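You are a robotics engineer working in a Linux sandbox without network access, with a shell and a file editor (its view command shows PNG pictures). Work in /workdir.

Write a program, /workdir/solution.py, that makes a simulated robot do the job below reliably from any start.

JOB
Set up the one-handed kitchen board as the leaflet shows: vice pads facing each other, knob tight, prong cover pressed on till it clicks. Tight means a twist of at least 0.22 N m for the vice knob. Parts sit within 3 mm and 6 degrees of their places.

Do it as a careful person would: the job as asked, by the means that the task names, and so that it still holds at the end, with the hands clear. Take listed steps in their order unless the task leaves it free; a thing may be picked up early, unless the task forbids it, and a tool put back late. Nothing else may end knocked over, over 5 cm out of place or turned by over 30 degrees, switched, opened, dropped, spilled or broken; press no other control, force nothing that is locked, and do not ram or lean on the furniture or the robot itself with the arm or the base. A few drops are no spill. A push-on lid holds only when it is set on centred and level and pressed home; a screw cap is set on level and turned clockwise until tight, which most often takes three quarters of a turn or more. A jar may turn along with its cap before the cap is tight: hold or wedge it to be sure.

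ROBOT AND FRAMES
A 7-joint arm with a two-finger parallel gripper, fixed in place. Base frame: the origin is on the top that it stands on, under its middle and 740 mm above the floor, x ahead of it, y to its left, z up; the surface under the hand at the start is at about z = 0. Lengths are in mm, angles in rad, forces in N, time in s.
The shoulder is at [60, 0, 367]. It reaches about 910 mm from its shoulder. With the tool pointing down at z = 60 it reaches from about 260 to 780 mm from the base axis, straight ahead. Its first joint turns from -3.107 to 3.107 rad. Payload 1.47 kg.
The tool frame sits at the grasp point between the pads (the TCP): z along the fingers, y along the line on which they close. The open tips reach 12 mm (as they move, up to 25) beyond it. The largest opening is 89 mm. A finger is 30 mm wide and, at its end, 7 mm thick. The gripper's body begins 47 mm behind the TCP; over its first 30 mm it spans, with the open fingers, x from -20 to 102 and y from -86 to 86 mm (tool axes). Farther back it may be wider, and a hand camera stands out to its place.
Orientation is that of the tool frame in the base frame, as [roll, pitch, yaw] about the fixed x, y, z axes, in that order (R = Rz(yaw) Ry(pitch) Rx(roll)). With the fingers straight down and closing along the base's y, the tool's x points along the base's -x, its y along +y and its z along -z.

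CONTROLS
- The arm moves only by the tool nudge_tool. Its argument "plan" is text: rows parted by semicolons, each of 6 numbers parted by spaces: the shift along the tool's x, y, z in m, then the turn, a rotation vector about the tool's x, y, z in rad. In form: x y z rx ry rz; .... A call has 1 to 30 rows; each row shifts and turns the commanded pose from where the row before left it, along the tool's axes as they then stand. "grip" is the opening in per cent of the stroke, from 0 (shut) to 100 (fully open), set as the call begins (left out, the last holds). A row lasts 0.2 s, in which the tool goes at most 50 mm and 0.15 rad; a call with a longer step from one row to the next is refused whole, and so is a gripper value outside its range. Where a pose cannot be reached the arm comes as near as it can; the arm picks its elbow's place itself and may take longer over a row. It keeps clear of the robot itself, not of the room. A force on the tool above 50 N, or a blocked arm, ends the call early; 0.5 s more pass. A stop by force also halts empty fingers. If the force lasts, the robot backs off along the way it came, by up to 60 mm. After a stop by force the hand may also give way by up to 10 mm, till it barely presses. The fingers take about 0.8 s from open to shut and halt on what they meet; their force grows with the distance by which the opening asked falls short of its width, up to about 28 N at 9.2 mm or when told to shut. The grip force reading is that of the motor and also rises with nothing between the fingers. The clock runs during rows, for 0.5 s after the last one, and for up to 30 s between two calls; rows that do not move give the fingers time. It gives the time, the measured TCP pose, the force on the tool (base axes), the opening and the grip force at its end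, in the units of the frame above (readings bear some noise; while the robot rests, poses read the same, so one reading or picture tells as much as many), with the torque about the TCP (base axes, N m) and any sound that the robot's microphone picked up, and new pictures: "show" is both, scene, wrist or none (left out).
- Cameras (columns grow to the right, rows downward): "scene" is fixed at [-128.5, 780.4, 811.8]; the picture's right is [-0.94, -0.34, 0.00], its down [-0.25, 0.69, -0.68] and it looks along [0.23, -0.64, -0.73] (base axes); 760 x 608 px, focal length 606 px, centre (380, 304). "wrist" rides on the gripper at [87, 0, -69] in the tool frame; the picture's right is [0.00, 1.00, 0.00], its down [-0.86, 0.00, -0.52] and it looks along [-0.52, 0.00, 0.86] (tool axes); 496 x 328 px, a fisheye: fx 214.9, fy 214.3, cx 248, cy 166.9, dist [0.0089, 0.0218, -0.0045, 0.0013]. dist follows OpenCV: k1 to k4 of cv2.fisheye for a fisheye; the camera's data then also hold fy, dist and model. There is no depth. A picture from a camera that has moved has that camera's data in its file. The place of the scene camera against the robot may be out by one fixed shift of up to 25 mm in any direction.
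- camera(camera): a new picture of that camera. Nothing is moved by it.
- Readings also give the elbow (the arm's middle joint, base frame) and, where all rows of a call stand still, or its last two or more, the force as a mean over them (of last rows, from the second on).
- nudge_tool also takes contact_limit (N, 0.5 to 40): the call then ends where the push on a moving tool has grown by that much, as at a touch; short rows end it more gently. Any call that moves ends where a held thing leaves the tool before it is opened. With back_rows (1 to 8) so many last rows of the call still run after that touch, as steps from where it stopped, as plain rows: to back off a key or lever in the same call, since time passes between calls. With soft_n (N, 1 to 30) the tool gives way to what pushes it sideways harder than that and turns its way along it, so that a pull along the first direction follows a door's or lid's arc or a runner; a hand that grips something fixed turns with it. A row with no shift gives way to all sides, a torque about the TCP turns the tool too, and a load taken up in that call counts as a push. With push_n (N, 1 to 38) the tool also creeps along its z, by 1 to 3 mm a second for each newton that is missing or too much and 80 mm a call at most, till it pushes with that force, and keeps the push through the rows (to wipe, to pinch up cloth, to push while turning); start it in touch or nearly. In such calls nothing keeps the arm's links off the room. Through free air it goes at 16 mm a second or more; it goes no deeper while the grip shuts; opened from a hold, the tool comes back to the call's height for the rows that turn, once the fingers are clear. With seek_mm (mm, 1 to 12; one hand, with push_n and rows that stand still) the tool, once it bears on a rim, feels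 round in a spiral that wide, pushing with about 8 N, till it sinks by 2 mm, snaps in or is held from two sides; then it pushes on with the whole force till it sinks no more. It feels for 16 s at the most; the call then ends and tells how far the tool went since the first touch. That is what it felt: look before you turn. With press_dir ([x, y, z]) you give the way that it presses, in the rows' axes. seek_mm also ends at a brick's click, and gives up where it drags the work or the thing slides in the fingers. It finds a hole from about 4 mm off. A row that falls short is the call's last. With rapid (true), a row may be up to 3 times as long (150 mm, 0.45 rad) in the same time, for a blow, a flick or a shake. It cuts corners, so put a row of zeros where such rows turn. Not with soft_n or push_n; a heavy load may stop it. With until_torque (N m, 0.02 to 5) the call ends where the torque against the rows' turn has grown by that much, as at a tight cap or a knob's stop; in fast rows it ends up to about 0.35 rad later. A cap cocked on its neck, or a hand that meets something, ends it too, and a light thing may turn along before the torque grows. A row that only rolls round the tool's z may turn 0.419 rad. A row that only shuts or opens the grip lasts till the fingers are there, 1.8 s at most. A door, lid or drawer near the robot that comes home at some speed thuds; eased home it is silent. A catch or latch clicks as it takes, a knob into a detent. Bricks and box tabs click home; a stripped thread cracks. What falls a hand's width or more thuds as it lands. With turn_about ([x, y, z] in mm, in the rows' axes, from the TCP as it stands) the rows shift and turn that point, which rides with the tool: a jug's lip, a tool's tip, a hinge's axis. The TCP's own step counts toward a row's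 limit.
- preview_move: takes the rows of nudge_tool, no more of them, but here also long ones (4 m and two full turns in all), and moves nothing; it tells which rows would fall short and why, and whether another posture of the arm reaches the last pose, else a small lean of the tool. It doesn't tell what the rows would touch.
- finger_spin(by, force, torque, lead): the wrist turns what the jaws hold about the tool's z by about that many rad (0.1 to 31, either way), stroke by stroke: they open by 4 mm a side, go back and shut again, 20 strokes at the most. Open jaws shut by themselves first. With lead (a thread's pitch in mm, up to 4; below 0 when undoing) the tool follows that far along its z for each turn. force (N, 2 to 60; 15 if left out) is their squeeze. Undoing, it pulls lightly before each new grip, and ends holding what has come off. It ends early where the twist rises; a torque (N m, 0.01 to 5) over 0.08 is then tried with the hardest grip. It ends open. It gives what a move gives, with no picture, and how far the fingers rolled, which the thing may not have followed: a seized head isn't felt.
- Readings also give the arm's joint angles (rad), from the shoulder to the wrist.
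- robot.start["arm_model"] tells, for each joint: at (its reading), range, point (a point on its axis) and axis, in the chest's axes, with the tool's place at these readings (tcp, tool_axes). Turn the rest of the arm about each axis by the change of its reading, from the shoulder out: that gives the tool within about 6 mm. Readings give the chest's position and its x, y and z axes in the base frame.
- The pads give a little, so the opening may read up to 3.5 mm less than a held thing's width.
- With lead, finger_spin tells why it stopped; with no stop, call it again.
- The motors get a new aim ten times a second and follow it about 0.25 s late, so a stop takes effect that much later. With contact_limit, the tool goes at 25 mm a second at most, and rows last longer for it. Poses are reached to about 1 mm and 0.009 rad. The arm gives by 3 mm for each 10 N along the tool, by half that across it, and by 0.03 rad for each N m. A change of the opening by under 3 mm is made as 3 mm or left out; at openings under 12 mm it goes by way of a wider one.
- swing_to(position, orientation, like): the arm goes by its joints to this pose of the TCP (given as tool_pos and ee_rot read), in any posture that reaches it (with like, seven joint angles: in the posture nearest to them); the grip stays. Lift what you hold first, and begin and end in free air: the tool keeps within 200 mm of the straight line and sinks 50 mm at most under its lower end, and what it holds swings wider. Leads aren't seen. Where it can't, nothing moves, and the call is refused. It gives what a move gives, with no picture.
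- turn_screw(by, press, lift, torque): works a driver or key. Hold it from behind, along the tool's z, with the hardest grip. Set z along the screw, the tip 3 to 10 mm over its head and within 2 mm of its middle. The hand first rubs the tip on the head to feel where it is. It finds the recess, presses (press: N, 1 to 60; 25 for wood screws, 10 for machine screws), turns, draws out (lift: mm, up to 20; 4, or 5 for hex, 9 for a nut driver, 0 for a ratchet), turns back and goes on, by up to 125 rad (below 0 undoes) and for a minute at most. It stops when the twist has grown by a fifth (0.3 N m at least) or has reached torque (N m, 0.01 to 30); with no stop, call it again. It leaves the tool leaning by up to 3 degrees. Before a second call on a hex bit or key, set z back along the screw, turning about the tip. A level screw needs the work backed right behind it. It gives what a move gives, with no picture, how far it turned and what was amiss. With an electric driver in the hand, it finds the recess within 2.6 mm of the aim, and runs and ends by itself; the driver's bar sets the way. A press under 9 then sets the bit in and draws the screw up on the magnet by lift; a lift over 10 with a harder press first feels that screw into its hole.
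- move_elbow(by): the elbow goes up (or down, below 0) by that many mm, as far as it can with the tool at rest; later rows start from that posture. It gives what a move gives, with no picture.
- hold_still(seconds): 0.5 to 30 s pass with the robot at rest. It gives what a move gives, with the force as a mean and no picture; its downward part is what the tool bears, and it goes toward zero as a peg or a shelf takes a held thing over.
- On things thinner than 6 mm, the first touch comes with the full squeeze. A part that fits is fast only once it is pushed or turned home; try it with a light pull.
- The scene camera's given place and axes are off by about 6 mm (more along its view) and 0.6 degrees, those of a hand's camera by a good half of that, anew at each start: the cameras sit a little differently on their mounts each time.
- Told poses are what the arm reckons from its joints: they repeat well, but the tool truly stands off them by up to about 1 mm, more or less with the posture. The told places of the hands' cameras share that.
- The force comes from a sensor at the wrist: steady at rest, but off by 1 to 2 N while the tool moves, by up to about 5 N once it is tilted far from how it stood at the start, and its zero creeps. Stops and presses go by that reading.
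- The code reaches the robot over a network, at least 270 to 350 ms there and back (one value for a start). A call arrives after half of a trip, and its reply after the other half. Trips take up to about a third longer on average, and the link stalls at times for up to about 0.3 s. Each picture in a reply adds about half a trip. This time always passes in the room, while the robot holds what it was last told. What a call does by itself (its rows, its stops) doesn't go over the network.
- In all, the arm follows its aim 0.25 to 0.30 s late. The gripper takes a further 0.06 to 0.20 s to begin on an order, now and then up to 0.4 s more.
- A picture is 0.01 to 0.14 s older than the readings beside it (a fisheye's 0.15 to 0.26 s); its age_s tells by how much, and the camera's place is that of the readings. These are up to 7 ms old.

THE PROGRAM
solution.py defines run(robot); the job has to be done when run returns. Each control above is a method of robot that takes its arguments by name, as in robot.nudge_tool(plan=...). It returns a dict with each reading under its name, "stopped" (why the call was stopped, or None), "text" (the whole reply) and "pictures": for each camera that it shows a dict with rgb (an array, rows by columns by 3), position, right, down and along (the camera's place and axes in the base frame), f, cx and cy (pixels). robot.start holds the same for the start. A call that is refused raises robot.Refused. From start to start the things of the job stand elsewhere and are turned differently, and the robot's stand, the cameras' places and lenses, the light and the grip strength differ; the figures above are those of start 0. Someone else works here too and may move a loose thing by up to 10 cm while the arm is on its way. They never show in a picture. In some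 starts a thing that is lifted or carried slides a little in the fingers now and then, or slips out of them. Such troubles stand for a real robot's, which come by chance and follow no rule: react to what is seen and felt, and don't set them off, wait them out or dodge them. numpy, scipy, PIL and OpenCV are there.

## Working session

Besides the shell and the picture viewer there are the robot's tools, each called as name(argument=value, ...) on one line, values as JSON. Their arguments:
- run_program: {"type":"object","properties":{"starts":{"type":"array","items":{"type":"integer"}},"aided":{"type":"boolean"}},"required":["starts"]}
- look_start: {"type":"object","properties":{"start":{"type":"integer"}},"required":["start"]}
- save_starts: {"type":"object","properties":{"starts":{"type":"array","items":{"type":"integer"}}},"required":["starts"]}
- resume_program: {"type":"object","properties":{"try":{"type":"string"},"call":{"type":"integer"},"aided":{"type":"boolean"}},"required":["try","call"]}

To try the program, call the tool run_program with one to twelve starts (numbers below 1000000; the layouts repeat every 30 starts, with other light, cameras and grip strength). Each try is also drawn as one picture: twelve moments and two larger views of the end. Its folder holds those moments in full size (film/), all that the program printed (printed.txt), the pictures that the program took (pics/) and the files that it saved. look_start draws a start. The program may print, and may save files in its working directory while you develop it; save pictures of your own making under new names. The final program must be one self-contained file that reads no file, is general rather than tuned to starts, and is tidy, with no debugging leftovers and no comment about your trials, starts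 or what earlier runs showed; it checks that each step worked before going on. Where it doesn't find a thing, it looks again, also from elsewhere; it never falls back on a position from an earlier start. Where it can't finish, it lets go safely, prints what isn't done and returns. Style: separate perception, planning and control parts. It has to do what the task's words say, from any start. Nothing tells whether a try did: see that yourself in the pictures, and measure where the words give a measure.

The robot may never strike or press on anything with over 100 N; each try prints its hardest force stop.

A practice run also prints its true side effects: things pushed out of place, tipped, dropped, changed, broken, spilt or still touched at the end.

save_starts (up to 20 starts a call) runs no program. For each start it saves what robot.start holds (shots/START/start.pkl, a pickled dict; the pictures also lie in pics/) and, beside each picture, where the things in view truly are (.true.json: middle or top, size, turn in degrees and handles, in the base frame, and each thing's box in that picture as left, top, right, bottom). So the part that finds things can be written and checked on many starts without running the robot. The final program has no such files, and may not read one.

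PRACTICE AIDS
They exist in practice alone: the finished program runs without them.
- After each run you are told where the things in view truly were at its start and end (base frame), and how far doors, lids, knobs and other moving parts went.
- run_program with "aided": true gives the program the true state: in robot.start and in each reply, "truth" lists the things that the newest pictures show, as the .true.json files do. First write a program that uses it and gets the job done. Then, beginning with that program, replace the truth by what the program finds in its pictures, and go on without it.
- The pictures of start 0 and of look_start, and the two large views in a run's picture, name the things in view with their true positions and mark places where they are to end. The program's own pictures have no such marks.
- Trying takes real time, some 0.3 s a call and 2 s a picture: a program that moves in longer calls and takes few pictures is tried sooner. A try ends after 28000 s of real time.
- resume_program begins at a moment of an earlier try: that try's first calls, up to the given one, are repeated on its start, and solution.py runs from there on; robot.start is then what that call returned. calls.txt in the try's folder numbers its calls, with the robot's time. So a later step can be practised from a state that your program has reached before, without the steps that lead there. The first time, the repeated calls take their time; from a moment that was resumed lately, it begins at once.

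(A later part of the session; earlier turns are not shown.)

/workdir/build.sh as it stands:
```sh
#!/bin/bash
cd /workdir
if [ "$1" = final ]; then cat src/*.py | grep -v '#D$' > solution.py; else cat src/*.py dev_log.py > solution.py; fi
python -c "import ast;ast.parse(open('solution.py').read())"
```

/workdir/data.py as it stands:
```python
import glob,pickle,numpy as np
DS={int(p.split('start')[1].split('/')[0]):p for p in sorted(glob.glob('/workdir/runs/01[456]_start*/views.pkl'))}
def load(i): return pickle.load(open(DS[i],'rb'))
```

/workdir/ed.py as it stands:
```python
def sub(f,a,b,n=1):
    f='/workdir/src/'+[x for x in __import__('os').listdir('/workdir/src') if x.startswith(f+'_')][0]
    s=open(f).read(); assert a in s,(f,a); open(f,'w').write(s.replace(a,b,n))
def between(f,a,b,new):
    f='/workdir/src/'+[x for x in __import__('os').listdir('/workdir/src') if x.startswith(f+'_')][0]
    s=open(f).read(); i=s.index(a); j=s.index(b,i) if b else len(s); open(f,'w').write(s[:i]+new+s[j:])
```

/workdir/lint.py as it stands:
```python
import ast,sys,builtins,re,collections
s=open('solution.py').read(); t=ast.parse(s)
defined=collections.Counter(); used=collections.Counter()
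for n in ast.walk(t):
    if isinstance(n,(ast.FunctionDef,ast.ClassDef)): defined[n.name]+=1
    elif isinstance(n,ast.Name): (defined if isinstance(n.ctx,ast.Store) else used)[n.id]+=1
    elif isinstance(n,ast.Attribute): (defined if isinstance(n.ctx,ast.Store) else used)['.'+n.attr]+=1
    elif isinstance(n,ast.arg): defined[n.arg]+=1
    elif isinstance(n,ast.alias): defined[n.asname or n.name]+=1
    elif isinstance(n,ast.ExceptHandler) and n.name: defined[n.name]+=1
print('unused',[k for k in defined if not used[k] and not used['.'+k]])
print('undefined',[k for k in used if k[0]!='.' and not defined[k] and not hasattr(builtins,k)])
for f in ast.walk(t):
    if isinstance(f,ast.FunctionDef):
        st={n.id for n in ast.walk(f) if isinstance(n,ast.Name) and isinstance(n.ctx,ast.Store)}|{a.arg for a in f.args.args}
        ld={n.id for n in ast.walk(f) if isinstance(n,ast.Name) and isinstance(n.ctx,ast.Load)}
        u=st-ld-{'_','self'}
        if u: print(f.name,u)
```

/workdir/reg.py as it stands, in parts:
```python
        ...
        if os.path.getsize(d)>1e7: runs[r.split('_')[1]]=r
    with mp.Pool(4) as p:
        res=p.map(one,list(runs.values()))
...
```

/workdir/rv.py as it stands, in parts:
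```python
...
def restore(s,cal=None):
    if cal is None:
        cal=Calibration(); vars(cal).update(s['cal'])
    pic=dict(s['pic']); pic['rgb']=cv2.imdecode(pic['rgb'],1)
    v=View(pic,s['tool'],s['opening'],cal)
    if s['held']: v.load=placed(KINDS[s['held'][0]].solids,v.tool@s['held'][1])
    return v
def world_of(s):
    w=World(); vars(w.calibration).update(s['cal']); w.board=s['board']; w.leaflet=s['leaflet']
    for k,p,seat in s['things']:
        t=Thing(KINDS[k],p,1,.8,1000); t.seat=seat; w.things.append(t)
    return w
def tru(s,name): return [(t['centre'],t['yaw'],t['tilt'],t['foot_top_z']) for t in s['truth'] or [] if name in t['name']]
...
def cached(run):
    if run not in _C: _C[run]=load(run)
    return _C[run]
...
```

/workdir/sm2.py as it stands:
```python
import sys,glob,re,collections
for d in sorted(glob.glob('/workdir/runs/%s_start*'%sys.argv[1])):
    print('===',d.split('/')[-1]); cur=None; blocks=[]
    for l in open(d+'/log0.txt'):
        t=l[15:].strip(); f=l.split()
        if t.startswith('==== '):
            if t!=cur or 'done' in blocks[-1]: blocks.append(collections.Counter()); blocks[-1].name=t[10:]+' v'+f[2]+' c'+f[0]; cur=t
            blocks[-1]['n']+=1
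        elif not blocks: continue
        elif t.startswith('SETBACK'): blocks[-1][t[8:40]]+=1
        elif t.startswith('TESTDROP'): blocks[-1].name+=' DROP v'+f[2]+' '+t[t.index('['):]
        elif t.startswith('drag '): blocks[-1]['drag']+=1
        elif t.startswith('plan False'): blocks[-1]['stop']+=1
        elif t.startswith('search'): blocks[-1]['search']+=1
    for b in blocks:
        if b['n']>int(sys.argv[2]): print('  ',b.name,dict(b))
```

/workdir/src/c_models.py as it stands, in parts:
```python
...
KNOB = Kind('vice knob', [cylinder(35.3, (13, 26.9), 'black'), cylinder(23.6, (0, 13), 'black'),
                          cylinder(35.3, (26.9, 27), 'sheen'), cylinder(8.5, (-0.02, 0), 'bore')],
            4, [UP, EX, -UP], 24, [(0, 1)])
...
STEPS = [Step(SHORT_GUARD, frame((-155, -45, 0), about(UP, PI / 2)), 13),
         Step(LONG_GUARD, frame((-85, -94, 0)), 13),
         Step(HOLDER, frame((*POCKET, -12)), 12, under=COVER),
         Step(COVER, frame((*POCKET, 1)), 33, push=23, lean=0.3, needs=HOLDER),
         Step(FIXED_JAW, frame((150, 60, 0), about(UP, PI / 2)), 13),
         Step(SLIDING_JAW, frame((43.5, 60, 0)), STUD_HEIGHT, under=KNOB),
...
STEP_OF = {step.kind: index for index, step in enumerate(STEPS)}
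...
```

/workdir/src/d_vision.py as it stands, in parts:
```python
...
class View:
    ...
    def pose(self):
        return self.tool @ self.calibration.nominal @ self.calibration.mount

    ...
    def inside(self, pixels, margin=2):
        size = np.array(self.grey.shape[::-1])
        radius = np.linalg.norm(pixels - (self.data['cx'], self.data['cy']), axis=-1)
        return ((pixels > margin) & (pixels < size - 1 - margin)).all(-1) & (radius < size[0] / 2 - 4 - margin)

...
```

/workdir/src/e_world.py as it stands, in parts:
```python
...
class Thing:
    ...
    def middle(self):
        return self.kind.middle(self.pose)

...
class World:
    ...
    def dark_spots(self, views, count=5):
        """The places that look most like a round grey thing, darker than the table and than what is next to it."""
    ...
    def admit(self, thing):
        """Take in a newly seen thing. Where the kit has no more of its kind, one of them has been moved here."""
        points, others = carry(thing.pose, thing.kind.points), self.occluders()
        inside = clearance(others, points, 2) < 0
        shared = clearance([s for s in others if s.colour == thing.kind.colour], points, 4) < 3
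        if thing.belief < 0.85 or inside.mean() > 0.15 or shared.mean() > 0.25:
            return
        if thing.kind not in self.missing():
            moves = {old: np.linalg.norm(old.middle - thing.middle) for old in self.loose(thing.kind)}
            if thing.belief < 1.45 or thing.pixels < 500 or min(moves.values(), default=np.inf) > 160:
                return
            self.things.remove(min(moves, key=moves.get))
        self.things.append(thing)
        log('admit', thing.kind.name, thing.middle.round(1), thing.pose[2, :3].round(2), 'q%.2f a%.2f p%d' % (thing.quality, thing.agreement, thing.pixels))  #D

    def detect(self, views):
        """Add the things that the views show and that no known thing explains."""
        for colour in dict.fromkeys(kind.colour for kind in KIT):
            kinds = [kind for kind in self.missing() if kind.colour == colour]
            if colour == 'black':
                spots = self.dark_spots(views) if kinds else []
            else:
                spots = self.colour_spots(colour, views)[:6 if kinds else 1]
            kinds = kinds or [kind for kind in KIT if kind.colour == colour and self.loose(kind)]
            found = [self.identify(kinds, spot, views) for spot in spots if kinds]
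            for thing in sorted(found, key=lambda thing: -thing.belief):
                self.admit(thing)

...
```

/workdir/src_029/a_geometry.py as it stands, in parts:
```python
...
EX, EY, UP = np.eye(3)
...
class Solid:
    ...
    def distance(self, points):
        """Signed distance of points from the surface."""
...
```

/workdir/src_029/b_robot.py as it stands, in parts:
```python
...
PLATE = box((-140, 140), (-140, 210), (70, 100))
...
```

View /workdir/v/a.png

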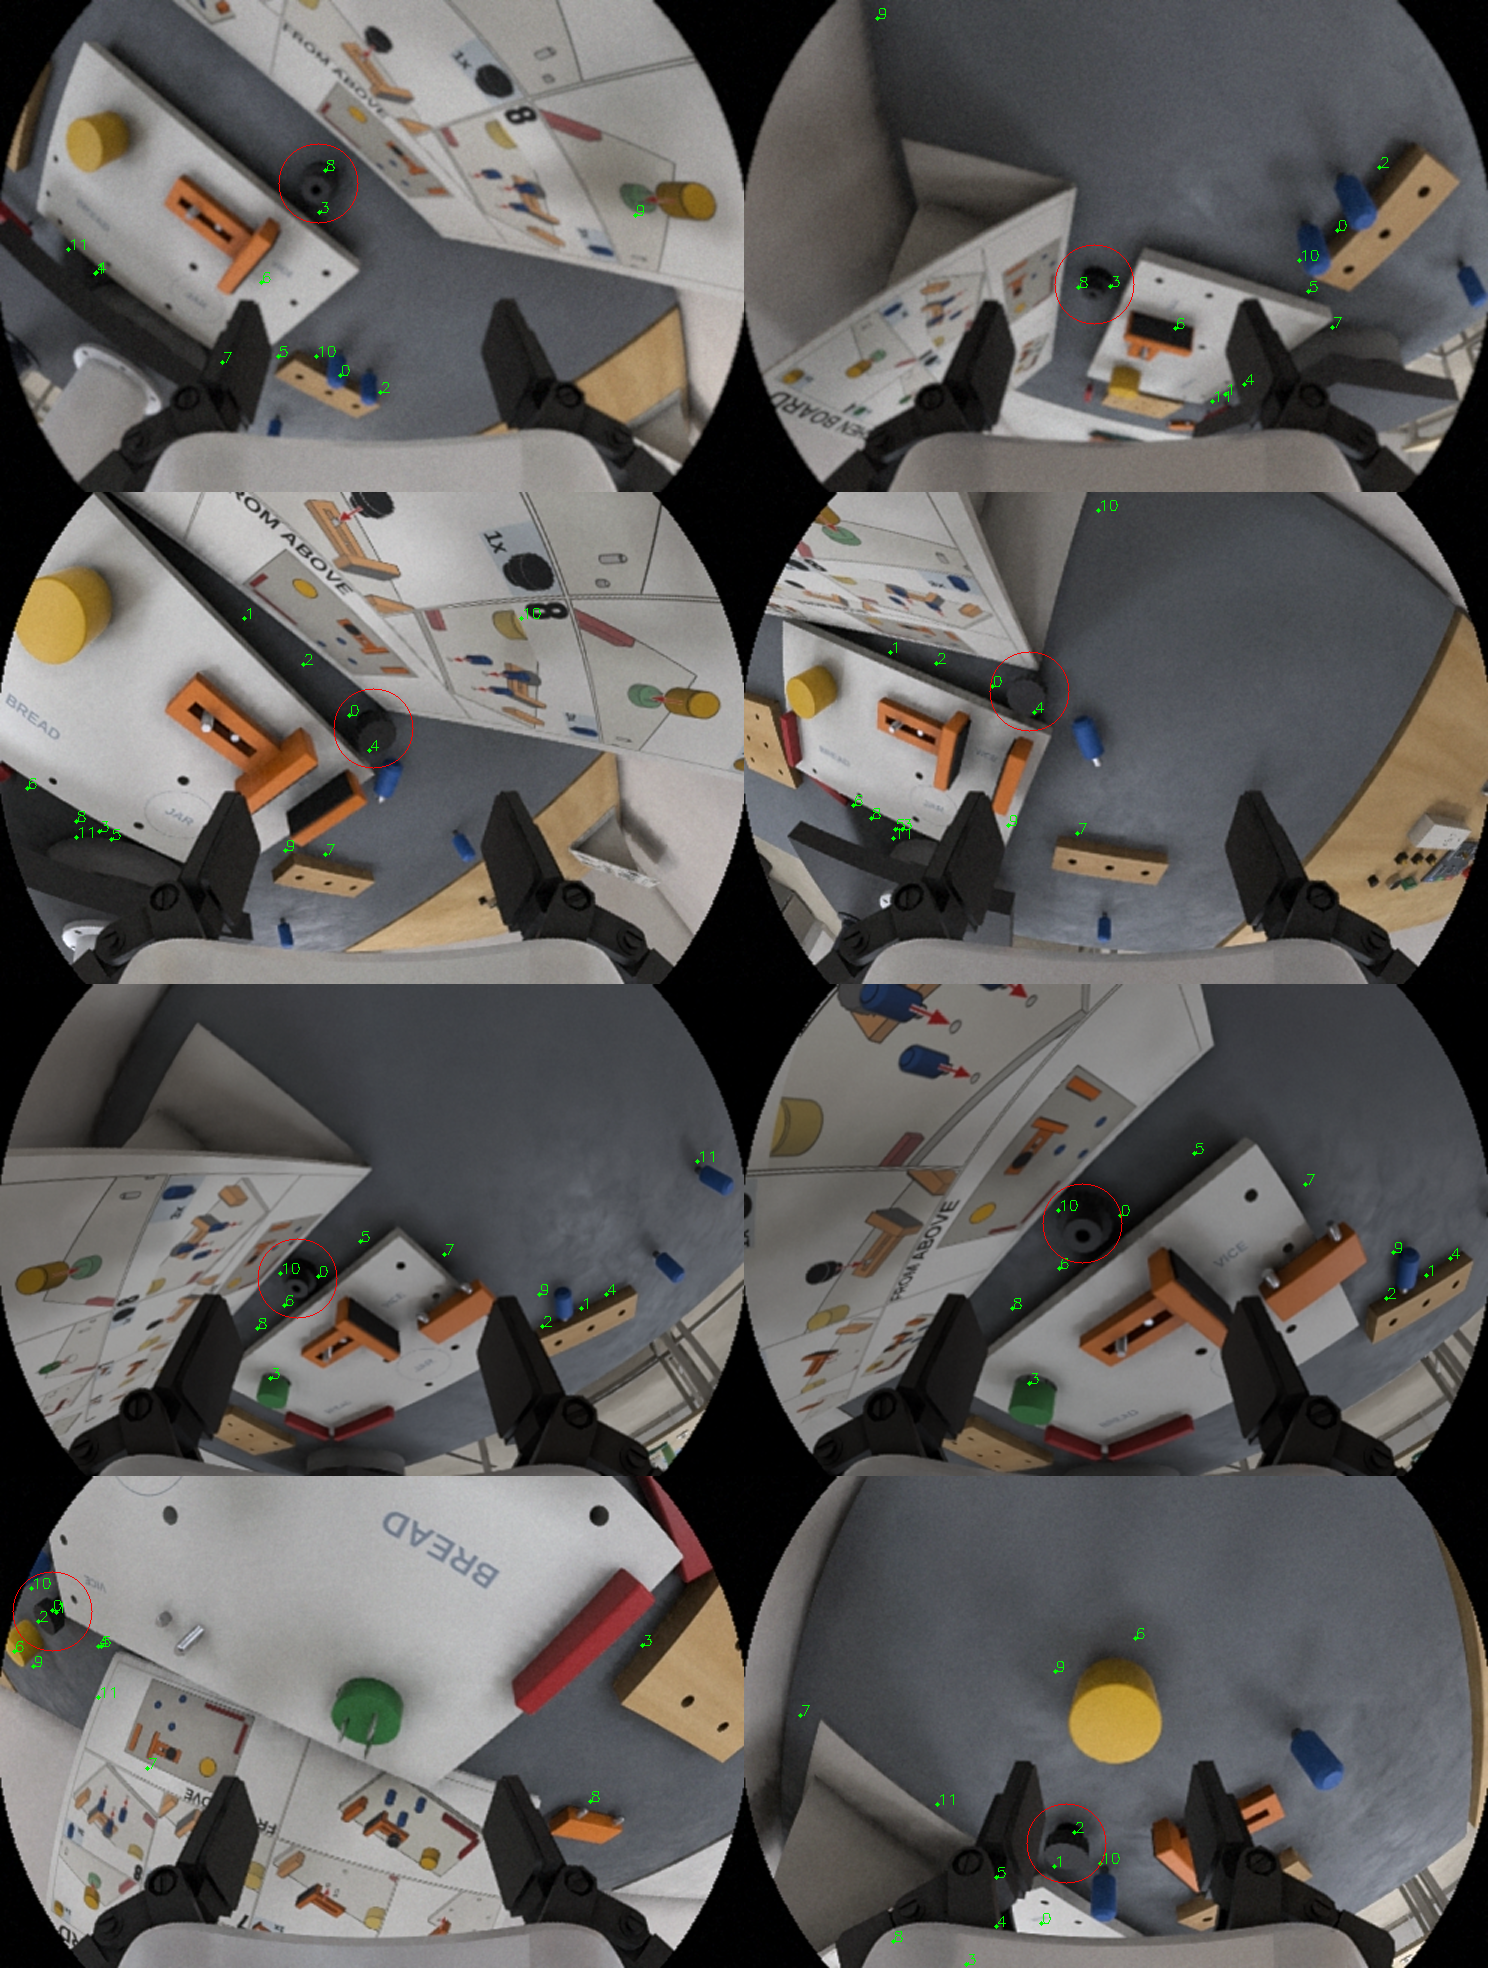

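```bash
cd /workdir && python - <<'EOF'
from ed import *
sub('e','''        if thing.belief < 0.85 or inside.mean() > 0.15 or shared.mean() > 0.25:
            return
''','''        # The shade under the stand's plate is as black as the knob; there the outline has to tell.
        shaded = thing.kind is KNOB and PLATE.distance(thing.middle * (1, 1, 0) + PLATE.pose[2, 3] * UP) < 25
        if thing.belief < (1.1 if shaded else 0.85) or inside.mean() > 0.15 or shared.mean() > 0.25:
            return
''')
sub('e','''                spots = self.dark_spots(views) if kinds else []
''','''                spots = self.dark_spots(views) + [KNOB.middle(self.board @ STEPS[STEP_OF[KNOB]].seat)] if kinds else []
''')
EOF
cat > q.py <<'EOF'
from rv import *
import dv
def lg(*a,level=0):
    if level==0: print('   ',*a)
dv.log=lg
for run,k in (('034_start11',86),('033_start0',190),('033_start2',636),('033_start0',141),('034_start11',88),('034_start11',94),('033_start0',207),('034_start10',133),('034_start5',157)):
    V=cached(run); w=world_of(V[k]); w.things=[t for t in w.things if t.kind is not KNOB]
    views=[restore(V[j],w.calibration) for j in (k,k+1)]
    t0=time.time(); w.detect(views)
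    print(run,k,tru(V[k],'knob'),round(time.time()-t0,1))
EOF
time OMP_NUM_THREADS=1 timeout 560 python q.py
```

```text
    admit vice knob [381.4 -50.5   9. ] [ 0. -0. -1.] q0.65 a0.63 p1206
034_start11 86 [([382.0, -51.0, 14.0], -134.0, 180, [0.0, 27.0])] 10.0
    admit vice knob [ 383.2 -113.3   18.2] [ 0. -0.  1.] q0.54 a0.69 p1333
033_start0 190 [([384.0, -114.0, 14.0], -48.0, 0, [0.0, 27.0])] 19.2
033_start2 636 [([425.0, -370.0, 14.0], -65.0, 180, [0.0, 27.0])] 10.8
    admit vice knob [ 367.3 -194.2   18.1] [-0.  0.  1.] q0.74 a0.68 p1024
033_start0 141 [([367.0, -194.0, 14.0], 4.0, 0, [0.0, 27.0])] 10.4
    admit vice knob [379.5 -47.7   8.8] [ 0.  0. -1.] q0.80 a0.65 p327
034_start11 88 [([382.0, -51.0, 14.0], -134.0, 180, [0.0, 27.0])] 14.7
    admit vice knob [379.1 -47.1   8.8] [ 0. -0. -1.] q0.60 a0.66 p337
034_start11 94 [([382.0, -51.0, 14.0], -134.0, 180, [0.0, 27.0])] 20.1
    admit vice knob [331.8  14.4  57.9] [-0.    0.01  1.  ] q0.65 a0.61 p4115
033_start0 207 [([332.0, 14.0, 53.0], 101.0, 0, [40.0, 67.0])] 19.6
    admit vice knob [355.   23.8  57.6] [0.01 0.01 1.  ] q0.68 a0.61 p4045
034_start10 133 [([355.0, 24.0, 53.0], 159.0, 0, [40.0, 67.0])] 4.0
    admit vice knob [436.9 -56.2  58.6] [0.   0.02 1.  ] q0.63 a0.58 p3675
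034_start5 157 [([437.0, -56.0, 53.0], 98.0, 0, [40.0, 67.0])] 18.2
real	2m8.743s
user	2m8.125s
sys	0m0.767s
```

```bash
cd /workdir && ./build.sh final && python lint.py; awk 'length>120' solution.py; grep -n "log(\|#D\|watch(" solution.py; wc -l solution.py; sed -i 's/mp.Pool(4)/mp.Pool(2)/' reg.py; (nohup python reg.py > reg.out 2>&1 &) ; ./build.sh; cat dev_drop2.py >> solution.py; echo "DROPS, CAP = {0: 2, 1: 2, 4: 2, 7: 1}, 14" >> solution.py
```

```text
unused ['_']
undefined []
604:        contrast = np.log((self.value + 0.03) / (ground + 0.03))
780:    chroma = np.log(cv2.GaussianBlur(view.chroma, (0, 0), 0.6) + 0.03)
1018:            grey = np.where(view.chroma > 0.1, 0, np.log(view.value + 0.03)).astype(np.float32)
2454 solution.py
```

run_program(starts=[1,4,8,9], aided=true)

```text
start 1: the program ran to its end; ended at 1210 s after 650 calls; force stops 0; side effects: none; picture: runs/035_start1/film.png
truly, at the start (base frame, mm): long bread guard middle [2.0, 488.0, 17.0], turned -79.0 degrees; short bread guard middle [257.0, 543.0, 17.0], turned -52.0 degrees; prong holder middle [351.0, 471.0, 23.0], turned 172.0 degrees; fixed vice jaw middle [477.0, 369.0, 10.0], turned 132.0 degrees; sliding vice jaw middle [310.0, -172.0, 17.0], turned 71.0 degrees; jar peg middle [458.0, -199.0, 27.0], turned 94.0 degrees; jar peg middle [169.0, -318.0, 27.0], turned 44.0 degrees; jar peg middle [397.0, -269.0, 27.0], turned -155.0 degrees; prong cover middle [17.0, 371.0, 19.0], turned -110.0 degrees; vice knob middle [253.0, -368.0, 14.0], turned 30.0 degrees; leaflet middle [484.0, 77.0, 133.0], turned -87.0 degrees; one-handed kitchen board middle [240.0, 90.0, 26.0], turned -90.0 degrees
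truly, at the end (base frame, mm): long bread guard middle [172.0, 187.0, 32.0], turned -95.0 degrees; short bread guard middle [227.0, 252.0, 32.0], turned -5.0 degrees; prong holder middle [351.0, 471.0, 23.0], turned 172.0 degrees; fixed vice jaw middle [304.0, -60.0, 39.0], turned 175.0 degrees; sliding vice jaw middle [310.0, -172.0, 17.0], turned 71.0 degrees; jar peg middle [167.0, 54.0, 41.0], turned 165.0 degrees; jar peg middle [169.0, -318.0, 27.0], turned 44.0 degrees; jar peg middle [197.0, -13.0, 55.0], turned -111.0 degrees; prong cover middle [17.0, 371.0, 19.0], turned -110.0 degrees; vice knob middle [253.0, -368.0, 14.0], turned 30.0 degrees; one-handed kitchen board middle [258.0, 94.0, 26.0], turned -95.0 degrees; leaflet middle [485.0, 77.0, 133.0], turned -87.0 degrees; parts block middle [215.0, 390.0, 10.0], turned -90.0 degrees; parts block middle [165.0, -195.0, 10.0], turned -90.0 degrees
Not done: prong holder (it is not in its place).
Not done: prong cover (it is not in its place).
Not done: sliding vice jaw (it is not in its place).
Not done: vice knob (it is not in its place).
Not done: jar peg (it is not in its place).
Not done: jar peg (it is not in its place).

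start 4: the program ran to its end; ended at 1273 s after 546 calls; force stops 0; side effects: none; picture: runs/035_start4/film.png
truly, at the start (base frame, mm): long bread guard middle [222.0, 409.0, 17.0], turned 102.0 degrees; short bread guard middle [383.0, 197.0, 17.0], turned 72.0 degrees; prong holder middle [410.0, 283.0, 23.0], turned 34.0 degrees; fixed vice jaw middle [432.0, -75.0, 10.0], turned -91.0 degrees; sliding vice jaw middle [483.0, -439.0, 17.0], turned 133.0 degrees; jar peg middle [231.0, -335.0, 27.0], turned -54.0 degrees; jar peg middle [111.0, -380.0, 11.0], turned 7.0 degrees; jar peg middle [354.0, -585.0, 27.0], turned -179.0 degrees; prong cover middle [24.0, 334.0, 19.0], turned 51.0 degrees; vice knob middle [179.0, -467.0, 14.0], turned 118.0 degrees; parts block middle [265.0, 190.0, 10.0], turned -90.0 degrees; leaflet middle [573.0, -112.0, 133.0], turned -90.0 degrees
truly, at the end (base frame, mm): long bread guard middle [226.0, 103.0, 6.0], turned 175.0 degrees; short bread guard middle [265.0, 49.0, 32.0], turned -3.0 degrees; prong holder middle [410.0, 283.0, 23.0], turned 34.0 degrees; fixed vice jaw middle [436.0, -76.0, 10.0], turned -93.0 degrees; sliding vice jaw middle [483.0, -439.0, 17.0], turned 133.0 degrees; jar peg middle [211.0, -150.0, 41.0], turned -42.0 degrees; jar peg middle [111.0, -380.0, 11.0], turned 7.0 degrees; jar peg middle [139.0, -177.0, 11.0], turned 89.0 degrees; prong cover middle [24.0, 334.0, 19.0], turned 51.0 degrees; vice knob middle [179.0, -467.0, 14.0], turned 118.0 degrees; one-handed kitchen board middle [301.0, -108.0, 26.0], turned -93.0 degrees; parts block middle [100.0, -270.0, 10.0], turned -86.0 degrees; leaflet middle [573.0, -112.0, 133.0], turned -90.0 degrees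; parts block middle [265.0, 190.0, 10.0], turned -90.0 degrees
Not done: long bread guard (the long bread guard cannot be seen from close by).
Not done: prong holder (it is not in its place).
Not done: prong cover (it is not in its place).
Not done: fixed vice jaw (the fixed vice jaw cannot be seen from close by).
Not done: sliding vice jaw (it is not in its place).
Not done: vice knob (it is not in its place).
Not done: jar peg (it is not in its place).
Not done: jar peg (it is not in its place).

start 8: the program ran to its end; ended at 1279 s after 698 calls; force stops 0; side effects: none; picture: runs/035_start8/film.png
truly, at the start (base frame, mm): long bread guard middle [446.0, 393.0, 17.0], turned -127.0 degrees; short bread guard middle [267.0, 561.0, 17.0], turned -46.0 degrees; prong holder middle [99.0, 397.0, 23.0], turned 53.0 degrees; fixed vice jaw middle [218.0, 473.0, 10.0], turned -89.0 degrees; sliding vice jaw middle [432.0, -253.0, 17.0], turned -85.0 degrees; jar peg middle [298.0, -324.0, 27.0], turned 140.0 degrees; jar peg middle [375.0, -413.0, 27.0], turned -125.0 degrees; jar peg middle [311.0, -198.0, 27.0], turned -75.0 degrees; prong cover middle [396.0, 509.0, 19.0], turned -15.0 degrees; vice knob middle [342.0, -257.0, 14.0], turned -45.0 degrees; leaflet middle [569.0, 40.0, 133.0], turned -90.0 degrees; parts block middle [265.0, 340.0, 10.0], turned -90.0 degrees; one-handed kitchen board middle [290.0, 40.0, 26.0], turned -90.0 degrees
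truly, at the end (base frame, mm): long bread guard middle [209.0, 131.0, 32.0], turned 87.0 degrees; short bread guard middle [262.0, 199.0, 32.0], turned 177.0 degrees; prong holder middle [99.0, 397.0, 23.0], turned 53.0 degrees; fixed vice jaw middle [351.0, -109.0, 39.0], turned 177.0 degrees; sliding vice jaw middle [432.0, -253.0, 17.0], turned -85.0 degrees; jar peg middle [210.0, -1.0, 41.0], turned -163.0 degrees; jar peg middle [257.0, -165.0, 27.0], turned -83.0 degrees; jar peg middle [350.0, -199.0, 11.0], turned -123.0 degrees; prong cover middle [396.0, 509.0, 19.0], turned -15.0 degrees; vice knob middle [349.0, -273.0, 14.0], turned -71.0 degrees; one-handed kitchen board middle [299.0, 42.0, 26.0], turned -93.0 degrees; parts block middle [215.0, -245.0, 10.0], turned -90.0 degrees; leaflet middle [569.0, 40.0, 133.0], turned -90.0 degrees; parts block middle [265.0, 340.0, 10.0], turned -90.0 degrees
Not done: prong holder (it is not in its place).
Not done: prong cover (it is not in its place).
Not done: sliding vice jaw (it is not in its place).
Not done: vice knob (it is not in its place).
Not done: jar peg (it is not in its place).
Not done: jar peg (it is not in its place).

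start 9: the program ran to its end; ended at 1284 s after 683 calls; force stops 0; side effects: none; picture: runs/035_start9/film.png
truly, at the start (base frame, mm): long bread guard middle [87.0, 393.0, 20.0], turned -21.0 degrees; short bread guard middle [474.0, 440.0, 17.0], turned 72.0 degrees; prong holder middle [94.0, 681.0, 23.0], turned 1.0 degrees; fixed vice jaw middle [321.0, 439.0, 10.0], turned -95.0 degrees; sliding vice jaw middle [371.0, -248.0, 17.0], turned 99.0 degrees; jar peg middle [284.0, -341.0, 27.0], turned -109.0 degrees; jar peg middle [243.0, -211.0, 27.0], turned -134.0 degrees; jar peg middle [109.0, -246.0, 27.0], turned -40.0 degrees; prong cover middle [264.0, 606.0, 19.0], turned -54.0 degrees; vice knob middle [269.0, -280.0, 14.0], turned 180.0 degrees; leaflet middle [506.0, 158.0, 133.0], turned -92.0 degrees; one-handed kitchen board middle [240.0, 140.0, 26.0], turned -90.0 degrees
truly, at the end (base frame, mm): long bread guard middle [180.0, 241.0, 32.0], turned -97.0 degrees; short bread guard middle [236.0, 304.0, 32.0], turned 173.0 degrees; prong holder middle [94.0, 681.0, 23.0], turned 1.0 degrees; fixed vice jaw middle [305.0, -10.0, 39.0], turned 173.0 degrees; sliding vice jaw middle [371.0, -248.0, 17.0], turned 99.0 degrees; jar peg middle [171.0, 108.0, 41.0], turned -41.0 degrees; jar peg middle [153.0, -36.0, 11.0], turned -49.0 degrees; jar peg middle [108.0, -246.0, 27.0], turned -40.0 degrees; prong cover middle [264.0, 606.0, 19.0], turned -54.0 degrees; vice knob middle [269.0, -280.0, 14.0], turned 180.0 degrees; one-handed kitchen board middle [263.0, 145.0, 26.0], turned -97.0 degrees; leaflet middle [506.0, 158.0, 133.0], turned -92.0 degrees; parts block middle [165.0, -145.0, 10.0], turned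 -90.0 degrees; parts block middle [208.0, 431.0, 10.0], turned -83.0 degrees
Not done: prong holder (it is not in its place).
Not done: prong cover (it is not in its place).
Not done: sliding vice jaw (it is not in its place).
Not done: vice knob (it is not in its place).
Not done: jar peg (it is not in its place).
Not done: jar peg (it is not in its place).
```

```bash
cd /workdir && cat reg.out; python sm2.py 035 0 | cut -c1-220; grep -v "board \|in hand" runs/035_start4/log0.txt | cut -c1-220 | awk '$3>=50' | head -90
```

```text
=== 035_start1
   short bread guard v19 c50 DROP v25 [253. 242.   0.] -10 DROP v31 [212. 272.   0.] 3 {'n': 4, 'the part slipped out': 2, 'search': 2, 'stop': 1}
   long bread guard v48 c212 DROP v52 [152. 298.   0.] 22 DROP v64 [  46. -163.    0.] 23 {'n': 5, 'the part slipped out': 2, 'search': 2, 'stop': 2}
   fixed vice jaw v82 c413 DROP v86 [316. -10.   0.] -10 DROP v92 [295. -34.   0.] -10 {'n': 3, 'the part slipped out': 2, 'search': 2}
   jar peg v104 c531 DROP v108 [195. -14.  -0.] -10 {'n': 2, 'the part slipped out': 1}
=== 035_start4
   short bread guard v19 c48 DROP v25 [345. 165.   0.] 5 DROP v37 [ 215. -102.    0.] -10 {'n': 5, 'the part slipped out': 2, 'search': 2, 'stop': 2}
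   long bread guard v53 c246 DROP v57 [221.  18.   0.] -10 DROP v63 [196.  42.   0.] 2 {'n': 14, 'the part slipped out': 2, 'search': 2, 'drag': 4, 'the long bread guard cannot be s': 8}
   fixed vice jaw v80 c425 {'n': 14, 'the fixed vice jaw cannot be see': 14}
   jar peg v80 c439 DROP v84 [ 177. -178.    0.] 9 {'n': 2, 'the part slipped out': 1}
=== 035_start8
   short bread guard v19 c48 DROP v25 [288. 274.   0.] -5 DROP v37 [ 261. -134.    0.] 7 {'n': 5, 'the part slipped out': 2, 'search': 2, 'stop': 2}
   long bread guard v57 c271 DROP v61 [318. 223.   0.] 13 DROP v73 [ 161. -139.    0.] 21 {'n': 4, 'the part slipped out': 2, 'search': 2, 'stop': 1}
   fixed vice jaw v83 c420 DROP v87 [223. 254.   0.] 17 DROP v99 [ 308. -201.    0.] 19 {'n': 4, 'the part slipped out': 2, 'search': 2, 'stop': 1}
   jar peg v110 c568 DROP v114 [ 257. -165.    0.] 17 {'n': 2, 'the part slipped out': 1}
=== 035_start9
   short bread guard v23 c58 DROP v29 [256. 309.   0.] -8 DROP v41 [244. 268.   0.] -10 {'n': 4, 'the part slipped out': 2, 'search': 2, 'stop': 1}
   long bread guard v52 c225 DROP v56 [128. 336.   0.] 22 DROP v68 [   3. -141.    0.] 1 {'n': 5, 'the part slipped out': 2, 'search': 2, 'stop': 2}
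   fixed vice jaw v84 c410 DROP v88 [307. 353.   0.] 23 DROP v100 [ 102. -213.    0.] 22 {'n': 4, 'the part slipped out': 2, 'search': 2, 'stop': 1}
   jar peg v110 c560 DROP v114 [194. -26.   0.] 7 {'n': 2, 'the part slipped out': 1}
 239   494  51    lined up [-0.285  0.501 16.021  0.002  0.001  0.002]
 240   499  51    cut: stopped in row 22: the force on the tool changed by as much as was ask [270.1  48.5  61.3] [-1.1 -0.5  3.3]
 240   499  51    touch [-0.285  0.301  0.121 -0.     0.001 -0.005] [-0.8 -0.5  3.5] False
 246   509  53 inspect short bread guard q0.92 a0.92 [-0.513  0.101 -0.071 -0.023  0.003 -0.003]
 246   509  53 ==== step long bread guard
 256   526  56 admit long bread guard [221.6 408.6  21.7] [-0.  0.  1.] q0.98 a0.86 p9201
 257   532  56 plan True c3.9 w12 [220 414  43] tilt15 [211 -25  58] tilt15
 261   539  57    pre-grasp q1.00 a0.95 [-0.322 -0.09  -0.028 -0.    -0.    -0.   ]
 267   551  57    gripped 12.0 27.5 [-0.489 -0.037 -0.641  0.002 -0.007 -0.003] [-0.42  0.    0.03]
 271   559  57 refused [ 1.279  0.127 -0.232  2.557  1.293  0.12   0.862] [ 1.355  0.034 -0.385  2.735  1.885 -0.184  0.11 ] it found no way there; nothing moved
 273   562  57 refused [ 1.23   0.026 -0.251  2.759  1.787 -0.19   0.218] [ 1.357 -0.07  -0.457  2.964  2.388 -0.422 -0.539] it found no way there; nothing moved
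 275   566  57 TESTDROP long bread guard [221.  18.   0.] -10
 277   569  57 LOST long bread guard 0.0 [217.9  23.1 127. ]
 277   569  57 SETBACK the part slipped out 
 277   569  57 ==== step long bread guard
 278   571  57 search [218.  23.   0.] ['long bread guard']
 284   582  59 admit long bread guard [220.1  18.3  50.4] [-0. -0.  1.] q0.92 a0.81 p2859
 292   598  62 admit long bread guard [220.1  18.4  49.9] [-0.  0.  1.] q0.97 a0.85 p8641
 293   603  62 plan True c4.1 w12 [248 -23  74] tilt30 [208 -69  61] tilt30
 296   610  63    pre-grasp q0.98 a0.88 [-0.377 -0.142 -0.082 -0.    -0.    -0.   ]
 302   621  63    gripped 12.0 27.7 [-0.442  0.791  0.88  -0.001 -0.001 -0.   ] [-0.6  -0.16 -0.2 ]
 306   626  63 TESTDROP long bread guard [196.  42.   0.] 2
 308   629  63 LOST long bread guard 0.0 [244.   27.2 158.9]
 308   629  63 SETBACK the part slipped out 
 308   629  63 ==== step long bread guard
 309   631  63 search [244.  27.   0.] ['long bread guard']
 314   640  65 admit long bread guard [162.7   9.6  23.3] [0.28 0.96 0.1 ] q0.92 a0.97 p1661
 323   656  68 admit long bread guard [162.5   9.6  23.6] [0.28 0.95 0.1 ] q0.83 a0.75 p3398
 323   656  68 drag [166.602  14.426  67.504] [-0.639  0.082 -0.765] [34.442 83.149  0.   ]
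 333   684  68    cut: stopped in row 16: the force on the tool changed by as much as was ask [166.1  14.1  56.4] [-0.5  0.2  0.4]
 333   684  68    pressed [ -0.502  -0.326 -11.104   0.002   0.005   0.   ] [-0.5  0.2  0.4]
 334   689  68    dragged [34.398 82.074 -9.704  0.002  0.005  0.   ] [-0.5  0.1 -0.4] 0.78, -2.251] elbow: [198.9, 30.9, 628.1] joints allow a turn about the tool's z of: [5.934, -0.873] chest position: [-0.0, -0.1, 366
 337   694  68 ==== step long bread guard
 346   709  71 admit long bread guard [172.7  98.8   6.4] [0. 1. 0.] q0.81 a0.91 p7653
 354   725  74 admit long bread guard [172.8  99.3   6.1] [ 0.  1. -0.] q0.94 a0.93 p6279
 354   725  74 drag [164.313  99.058  44.305] [-0.262 -0.221 -0.939] [47.589 -6.265  0.   ]
 366   754  74    cut: stopped in row 9: the force on the tool changed by as much as was aske [164.2  99.9  39.5] [-0.3  0.2  0.3]
 366   754  74    pressed [-0.113  0.842 -4.805  0.001  0.003 -0.002] [-0.3  0.2  0.3]
 367   758  74    dragged [47.487 -5.058 -5.105  0.001 -0.001 -0.002] [-0.7  0.6  7.1] 0.695] elbow: [152.0, 74.0, 639.9] joints allow a turn about the tool's z of: [3.142, -4.538] chest position: [-0.0, -0.1, 366.9] che
 370   763  74 ==== step long bread guard
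 381   782  77 admit long bread guard [219.6  93.9   6.7] [ 0.  1. -0.] q0.86 a0.95 p7178
 381   782  77 drag [213.811  94.351  44.586] [-0.342  0.03  -0.939] [-14.28  -10.958   0.   ]
 387   815  77    cut: stopped in row 8: the force on the tool changed by as much as was aske [213.8  94.3  39.8] [-0.3  0.2  0.3]
 387   815  77    pressed [-0.011 -0.051 -4.786 -0.002 -0.001 -0.006] [-0.3  0.2  0.3]
 388   818  77    dragged [-11.611  -9.351  -4.786   0.001  -0.006  -0.008] [1.7 1.3 6.7] , 0.295, 0.0] elbow: [162.1, 44.9, 643.0] joints allow a turn about the tool's z of: [3.316, -4.189] chest position: [-0.0, -0.1, 
 391   822  77 ==== step long bread guard
 400   839  80 admit long bread guard [207.4  83.5   6.4] [-0.  1.  0.] q0.82 a0.93 p5853
 400   839  80 drag [207.417  83.493  40.631] [-0. -0. -1.] [19.04 14.61  0.  ]
 413   884  80    cut: stopped in row 7: the force on the tool changed by as much as was aske [207.5  83.8  36.4] [ 0.  -0.3  0.4]
 413   884  80    pressed [ 0.083  0.307 -4.231 -0.004  0.     0.001] [ 0.  -0.3  0.4]
 414   886  80    dragged [18.083 14.707 -4.431 -0.002  0.    -0.001] [-1.4 -0.9  8.3] 2.152] elbow: [39.0, 296.0, 345.9] joints allow a turn about the tool's z of: [1.222, -2.618] chest position: [-0.0, -0.1, 366.9] che
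 417   891  80 ==== step long bread guard
 418   893  80 SETBACK the long bread guard cannot be seen from close by 
 418   893  80 ==== step long bread guard
 419   904  80 SETBACK the long bread guard cannot be seen from close by 
 419   904  80 ==== step long bread guard
 420   916  80 SETBACK the long bread guard cannot be seen from close by 
 420   916  80 ==== step long bread guard
 421   928  80 SETBACK the long bread guard cannot be seen from close by 
 421   928  80 ==== step long bread guard
 422   939  80 SETBACK the long bread guard cannot be seen from close by 
 422   939  80 ==== step long bread guard
 423   950  80 SETBACK the long bread guard cannot be seen from close by 
 423   950  80 ==== step long bread guard
 424   961  80 SETBACK the long bread guard cannot be seen from close by 
 424   961  80 ==== step long bread guard
 425   971  80 SETBACK the long bread guard cannot be seen from close by 
 425   971  80 ==== step fixed vice jaw
 426   982  80 SETBACK the fixed vice jaw cannot be seen from close by 
 426   982  80 ==== step fixed vice jaw
 427   992  80 SETBACK the fixed vice jaw cannot be seen from close by 
 427   992  80 ==== step fixed vice jaw
 428  1004  80 SETBACK the fixed vice jaw cannot be seen from close by 
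 428  1004  80 ==== step fixed vice jaw
 429  1016  80 SETBACK the fixed vice jaw cannot be seen from close by 
 429  1016  80 ==== step fixed vice jaw
 430  1027  80 SETBACK the fixed vice jaw cannot be seen from close by 
 430  1027  80 ==== step fixed vice jaw
 431  1038  80 SETBACK the fixed vice jaw cannot be seen from close by 
 431  1038  80 ==== step fixed vice jaw
 432  1049  80 SETBACK the fixed vice jaw cannot be seen from close by 
 432  1049  80 ==== step fixed vice jaw
 433  1060  80 SETBACK the fixed vice jaw cannot be seen from close by 
 433  1060  80 ==== step fixed vice jaw
 434  1071  80 SETBACK the fixed vice jaw cannot be seen from close by 
 434  1071  80 ==== step fixed vice jaw
 435  1082  80 SETBACK the fixed vice jaw cannot be seen from close by 
 435  1082  80 ==== step fixed vice jaw
 436  1094  80 SETBACK the fixed vice jaw cannot be seen from close by 
 436  1094  80 ==== step fixed vice jaw
```

```bash
cd /workdir && sed -n 58,175p src/f_motion.py; cat src/h_arm.py; sed -n '400,420p' runs/035_start4/calls.txt | cut -c1-260
```

```text
def plan_path(start, goal, cloud, obstacles, margin=22.0):
    """Postures that lead the hand (cloud, in the tool frame) clear of everything, or None."""
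    solids = obstacles + STAND + [TABLE]

    def gaps(q):
        tools = tool_pose(q)
        hand = clearance(solids, carry(tools, cloud), margin + 1).min(-1)
        return np.minimum(hand, arm_clearance(q, obstacles) + 10), tools[:, :3, 3]

    end_gaps, ends = gaps(np.array([start, goal]))

    def clear(q):
        gap, places = gaps(q)
        away = np.linalg.norm(places[:, None] - ends, axis=-1)
        return (gap >= np.minimum(margin, (end_gaps - 3 + 0.15 * away).min(-1))).all()

    rng = np.random.default_rng(0)
    n = 500
    vias = start + np.stack([rng.uniform(0, 0.4, n), rng.uniform(0.6, 1, n)], 1)[..., None] * (goal - start)
    bend = rng.normal(size=(n, 1, 2)) * 0.7 + rng.normal(size=(n, 2, 2)) * 0.5
    bend *= rng.uniform(0.05, 0.8, (n, 1, 1))
    bend[0] = 0
    vias[..., 1] += bend[..., 0]
    vias[..., 3] += bend[..., 1]
    vias[..., 5] -= bend.sum(-1) * np.cos(vias[..., 4])
    routes = np.concatenate([np.tile(start, (n, 1, 1)), vias, np.tile(goal, (n, 1, 1))], 1)
    routes = routes[((vias > JOINT_LOW + 0.03) & (vias < JOINT_HIGH - 0.03)).all((1, 2)) | (np.arange(n) == 0)]
    lengths = np.linalg.norm(np.diff(routes, axis=1)[..., :6], axis=-1).sum(1)
    for route in routes[np.argsort(lengths)]:
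        legs = list(zip(route, route[1:]))
        if clear(route[1:3]) and all(clear(between(a, b, 0.05)) for a, b in legs):
            return [goal] if np.ptp(lengths) and np.array_equal(route, routes[0]) else list(route[1:])
    return None


def hover_pose(tool, cloud, obstacles):
    """The pose straight above a tool pose from which the hand can travel."""
    least = max(0.0, HOVER - carry(tool, cloud)[:, 2].min())
    poses = shifted(tool, np.outer(least + np.arange(9) * 10, UP))
    gaps = clearance(obstacles + STAND, carry(poses, cloud), 14).min(-1)
    return poses[np.argmax(gaps - 0.3 * np.arange(9))]


def roll_range(q, cloud, obstacles):
    """How far the last joint can turn back and forward from a posture with the hand clear."""
    ends = []
    for sign in (-1, 1):
        rolls = sign * np.arange(0, 5.5, 0.1)
        gaps = clearance(obstacles + STAND, carry(tool_pose(q + np.outer(rolls, np.eye(7)[6])), cloud), 12).min(-1)
        free = (gaps >= min(10, gaps[0] - 1)) & (sign * (q[6] + rolls) < 2.6)
        ends.append(rolls[max(np.argmin(np.r_[free, False]) - 1, 0)])
    return ends


def route_over(start, goal, cloud, obstacles):
    """A path by way of a posture high above the table, or None."""
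    for share, height in itertools.product((0.5, 0.1, 0.9), (330, 420)):
        middle = start + share * (goal - start)
        bearing = np.arctan2(*(tool_pose(middle)[:2, 3] - SHOULDER[:2])[::-1])
        place = about(UP, bearing) @ (380, 0, height) + SHOULDER * EX
        tools = frame(place, about(UP, spread(PI, PI / 4)) @ POINTING_DOWN)
        q, cost = best_postures(tools, obstacles, middle, 0.1)
        first = plan_path(start, q[cost.argmin()], cloud, obstacles, 12) if np.isfinite(cost.min()) else None
        second = plan_path(q[cost.argmin()], goal, cloud, obstacles, 12) if first else None
        if second:
            return first + second
    return None


def survey_postures(radius, height, from_left):
    """Postures on an arc round the robot, the camera looking down and inwards by turns."""
    bearings = np.radians(np.linspace(95, -125, 11))[::1 if from_left else -1]
    axes = about(UP, bearings) @ about(EY, -np.resize([0.55, 0.1], len(bearings))) @ POINTING_DOWN
    eyes = about(UP, bearings) @ (radius, 0, height) + SHOULDER * EX
    q, cost = best_postures(frame(eyes - axes @ CAMERA_IN_TOOL, axes), [UNKNOWN_ROOM])
    return q[np.isfinite(cost)]


def calibration_postures(board, cloud, obstacles):
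    """Postures over the board at two heights, with the camera all round the tool's axis."""
    outward = board[:2, 3] - SHOULDER[:2]
    place = SHOULDER[:2] + unit(outward) * max(np.linalg.norm(outward), 250)
    rolls = np.arctan2(*outward[::-1]) + np.array([-2.4, -0.8, 0.8, 2.4, 2.4, 0.8, -0.8, -2.4])
    tools = frame([(*place, z) for z in np.repeat([200, 150], 4)], about(UP, rolls) @ POINTING_DOWN)
    q, cost = best_postures(tools, obstacles)
    return q[np.isfinite(cost) & (clearance(obstacles + STAND, carry(tools, cloud)).min(-1) > 20)]


def viewpoints(target, distance, count, start, cloud, obstacles, occluders, taken=()):
    """Postures from which the camera sees a point, from sides that differ from each other and from those taken."""
    leans = np.concatenate([[np.zeros(3)]] + [lean * about(UP, spread(PI, PI / 4))[:, 0] for lean in (0.35, 0.7)])
    axes = (rot(leans)[:, None] @ about(UP, spread(PI, PI / 6)) @ POINTING_DOWN).reshape(-1, 3, 3)
    ranges = np.repeat([distance, 1.3 * distance], len(axes))
    axes = np.concatenate([axes, axes])
    sights = axes @ about(EY, -0.5)[:, 2]
    eyes = target - ranges[:, None] * sights
    tools = frame(eyes - axes @ CAMERA_IN_TOOL, axes)
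    q, cost = best_postures(tools, obstacles)
    lines = target + 20 * about(UP, spread(PI, PI / 2))[:, 0] - eyes[:, None]
    hidden = first_hit(occluders + STAND, eyes[:, None], unit(lines))[0] < np.linalg.norm(lines, axis=-1) - 25
    cost += 6 * hidden.mean(1) + 3 * (ranges / distance - 1) + 3 * (1 + axes[:, 2, 2])
    usable = np.isfinite(cost)
    gaps = clearance(obstacles + STAND + [LAYER], carry(tools[usable], cloud), 30).min(-1)
    cost[usable] += np.where(gaps > 20, (30 - gaps) / 20, np.inf)
    chosen, taken = [], list(taken)
    for _ in range(count if np.isfinite(cost).any() else 0):
        alike = sum(4 * np.exp(-((sights - sight) ** 2).sum(1) / 0.3) for sight in taken)
        pick = np.argmin(cost + alike + 0.03 * np.nan_to_num((q - start) ** 2).sum(1))
        chosen.append(q[pick])
        taken.append(sights[pick])
        start = q[pick]
    return chosen


# =============================================================================
# Control: the arm
# =============================================================================

class Setback(Exception):
    """A move did not go as planned; the step looks again and starts anew."""


class OutOfReach(Setback):
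    """The arm cannot go down to a pose that the planner took for reachable."""


class Arm:
    """The robot's controls in terms of poses in the base frame."""

    STILL = np.zeros(6)
    STIFFNESS = 3.5
    SWING_STEP = np.array([0.9, 0.6, 0.7, 0.6, 0.8, 0.7, 1.6])

    def __init__(self, robot):
        self.robot = robot
        self.take(robot.start)

    def take(self, reply):
        self.reply = reply
        self.pose = frame(reply['tool_pos'], Rotation.from_euler('xyz', reply['ee_rot']).as_matrix())
        self.joints = np.array(reply['joint angles'], float)
        self.force = np.array(reply.get('mean force', reply['ft_force']), float)
        self.moment = np.array(reply['moment'], float)
        self.opening = float(np.clip(reply['grip_width'], 0, FULL_OPENING))

    def said(self, *words):
        return any(word in self.reply['text'] for word in words)

    @property
    def cut_short(self):
        return bool(self.reply.get('stopped')) or self.said('stopped in', 'out of reach')

    def rows_to(self, target, step, turn=0.12):
        """Rows for a straight move from the present pose."""
        change = offset(target, self.pose)
        n = int(max(1, np.ceil(np.linalg.norm(change[:3]) / step), np.ceil(np.linalg.norm(change[3:]) / turn)))
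        axes = nudged(self.pose, np.outer(np.arange(n) / n, change))[:, :3, :3]
        return list(np.hstack([change[:3] @ axes / 1000, change[3:] @ axes]) / n)

    @staticmethod
    def text(rows):
        return ';'.join(' '.join('%.6f' % value for value in row) for row in rows)

    def run(self, rows, **options):
        """Run rows; False where they were cut short."""
        for first in range(0, len(rows), 30):
            self.take(self.robot.nudge_tool(plan=self.text(rows[first:first + 30]), **options))
            if self.cut_short:
                log('   cut:', (self.reply.get('stopped') or str([l for l in self.reply['text'].split('\n') if 'stop' in l or 'reach' in l]))[:70], self.pose[:3, 3], self.force)  #D
                return False
        return True

    def line(self, target, step=20.0, **options):
        return self.run(self.rows_to(target, step), **options)

    def settle(self, target, tolerance=0.25):
        """Take out what the arm falls short of a pose by."""
        for _ in range(4):
            miss = offset(target, self.pose)
            if np.linalg.norm(miss[:2]) < tolerance and abs(miss[2]) < 2 * tolerance and np.abs(miss[3:]).max() < 0.005:
                return
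            if not self.line(target, 5):
                return

    def roll(self, angle, step=0.4, lead=0.0, **options):
        """Turn about the tool's z, advancing by lead for each turn."""
        n = int(np.ceil(abs(angle) / step))
        return self.run([np.array([0, 0, lead / (2000 * PI), 0, 0, 1]) * angle / n for _ in range(n)], **options)

    def preview(self, target):
        change = offset(target, self.pose) @ np.kron(np.eye(2), self.pose[:3, :3])
        return self.robot.preview_move(plan=self.text([change * (1e-3, 1e-3, 1e-3, 1, 1, 1)]))['text']

    def reaches(self, target):
        """Whether a straight move gets to a pose."""
        return 'fall short' not in self.preview(target)

    def could_reach(self, target):
        """Whether any posture holds the tool at a pose."""
        text = self.preview(target)
        return 'fall short' not in text or 'another posture' in text

    def ease(self, unloaded):
        """Rise until the hand no longer presses down."""
        for _ in range(3):
            load = self.force[2] - unloaded[2]
            if load > 2.5:
                self.line(shifted(self.pose, (load - 1) / self.STIFFNESS * UP))

    def grip(self, opening):
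        self.run([self.STILL], grip=float(np.clip(100 * opening / 89, 0, 100)))

    def swing(self, q, splits=2):
        """Go to a posture by the joints; False where the tool did not get there."""
        pose = tool_pose(q)
        try:
            self.take(self.robot.swing_to(position=pose[:3, 3].tolist(), like=q.tolist(),
                                          orientation=Rotation.from_matrix(pose[:3, :3]).as_euler('xyz').tolist()))
        except self.robot.Refused:
            log('refused', self.joints, q, __import__('sys').exc_info()[1])  #D
            if splits:
                return self.swing((self.joints + q) / 2, splits - 1) and self.swing(q, splits - 1)
            if self.reaches(pose):
                self.line(pose, 5, contact_limit=15)
        return np.linalg.norm(self.pose[:3, 3] - pose[:3, 3]) < 8

    def picture(self):
        self.run([self.STILL], show='wrist')
        return self.reply['pictures']['wrist']


400 768.6 s swing_to
401 770.4 s swing_to
402 771.5 s nudge_tool
403 773.7 s swing_to
404 775.8 s swing_to
405 777.9 s swing_to
406 779.0 s nudge_tool
407 780.8 s swing_to
408 781.9 s nudge_tool
409 802.6 s nudge_tool
410 804.0 s swing_to
411 804.4 s preview_move
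412 809.9 s nudge_tool
413 810.9 s nudge_tool
414 812.8 s nudge_tool
415 815.3 s nudge_tool
416 817.5 s nudge_tool
417 818.6 s nudge_tool
418 819.8 s nudge_tool
419 822.5 s nudge_tool
420 824.3 s nudge_tool
```

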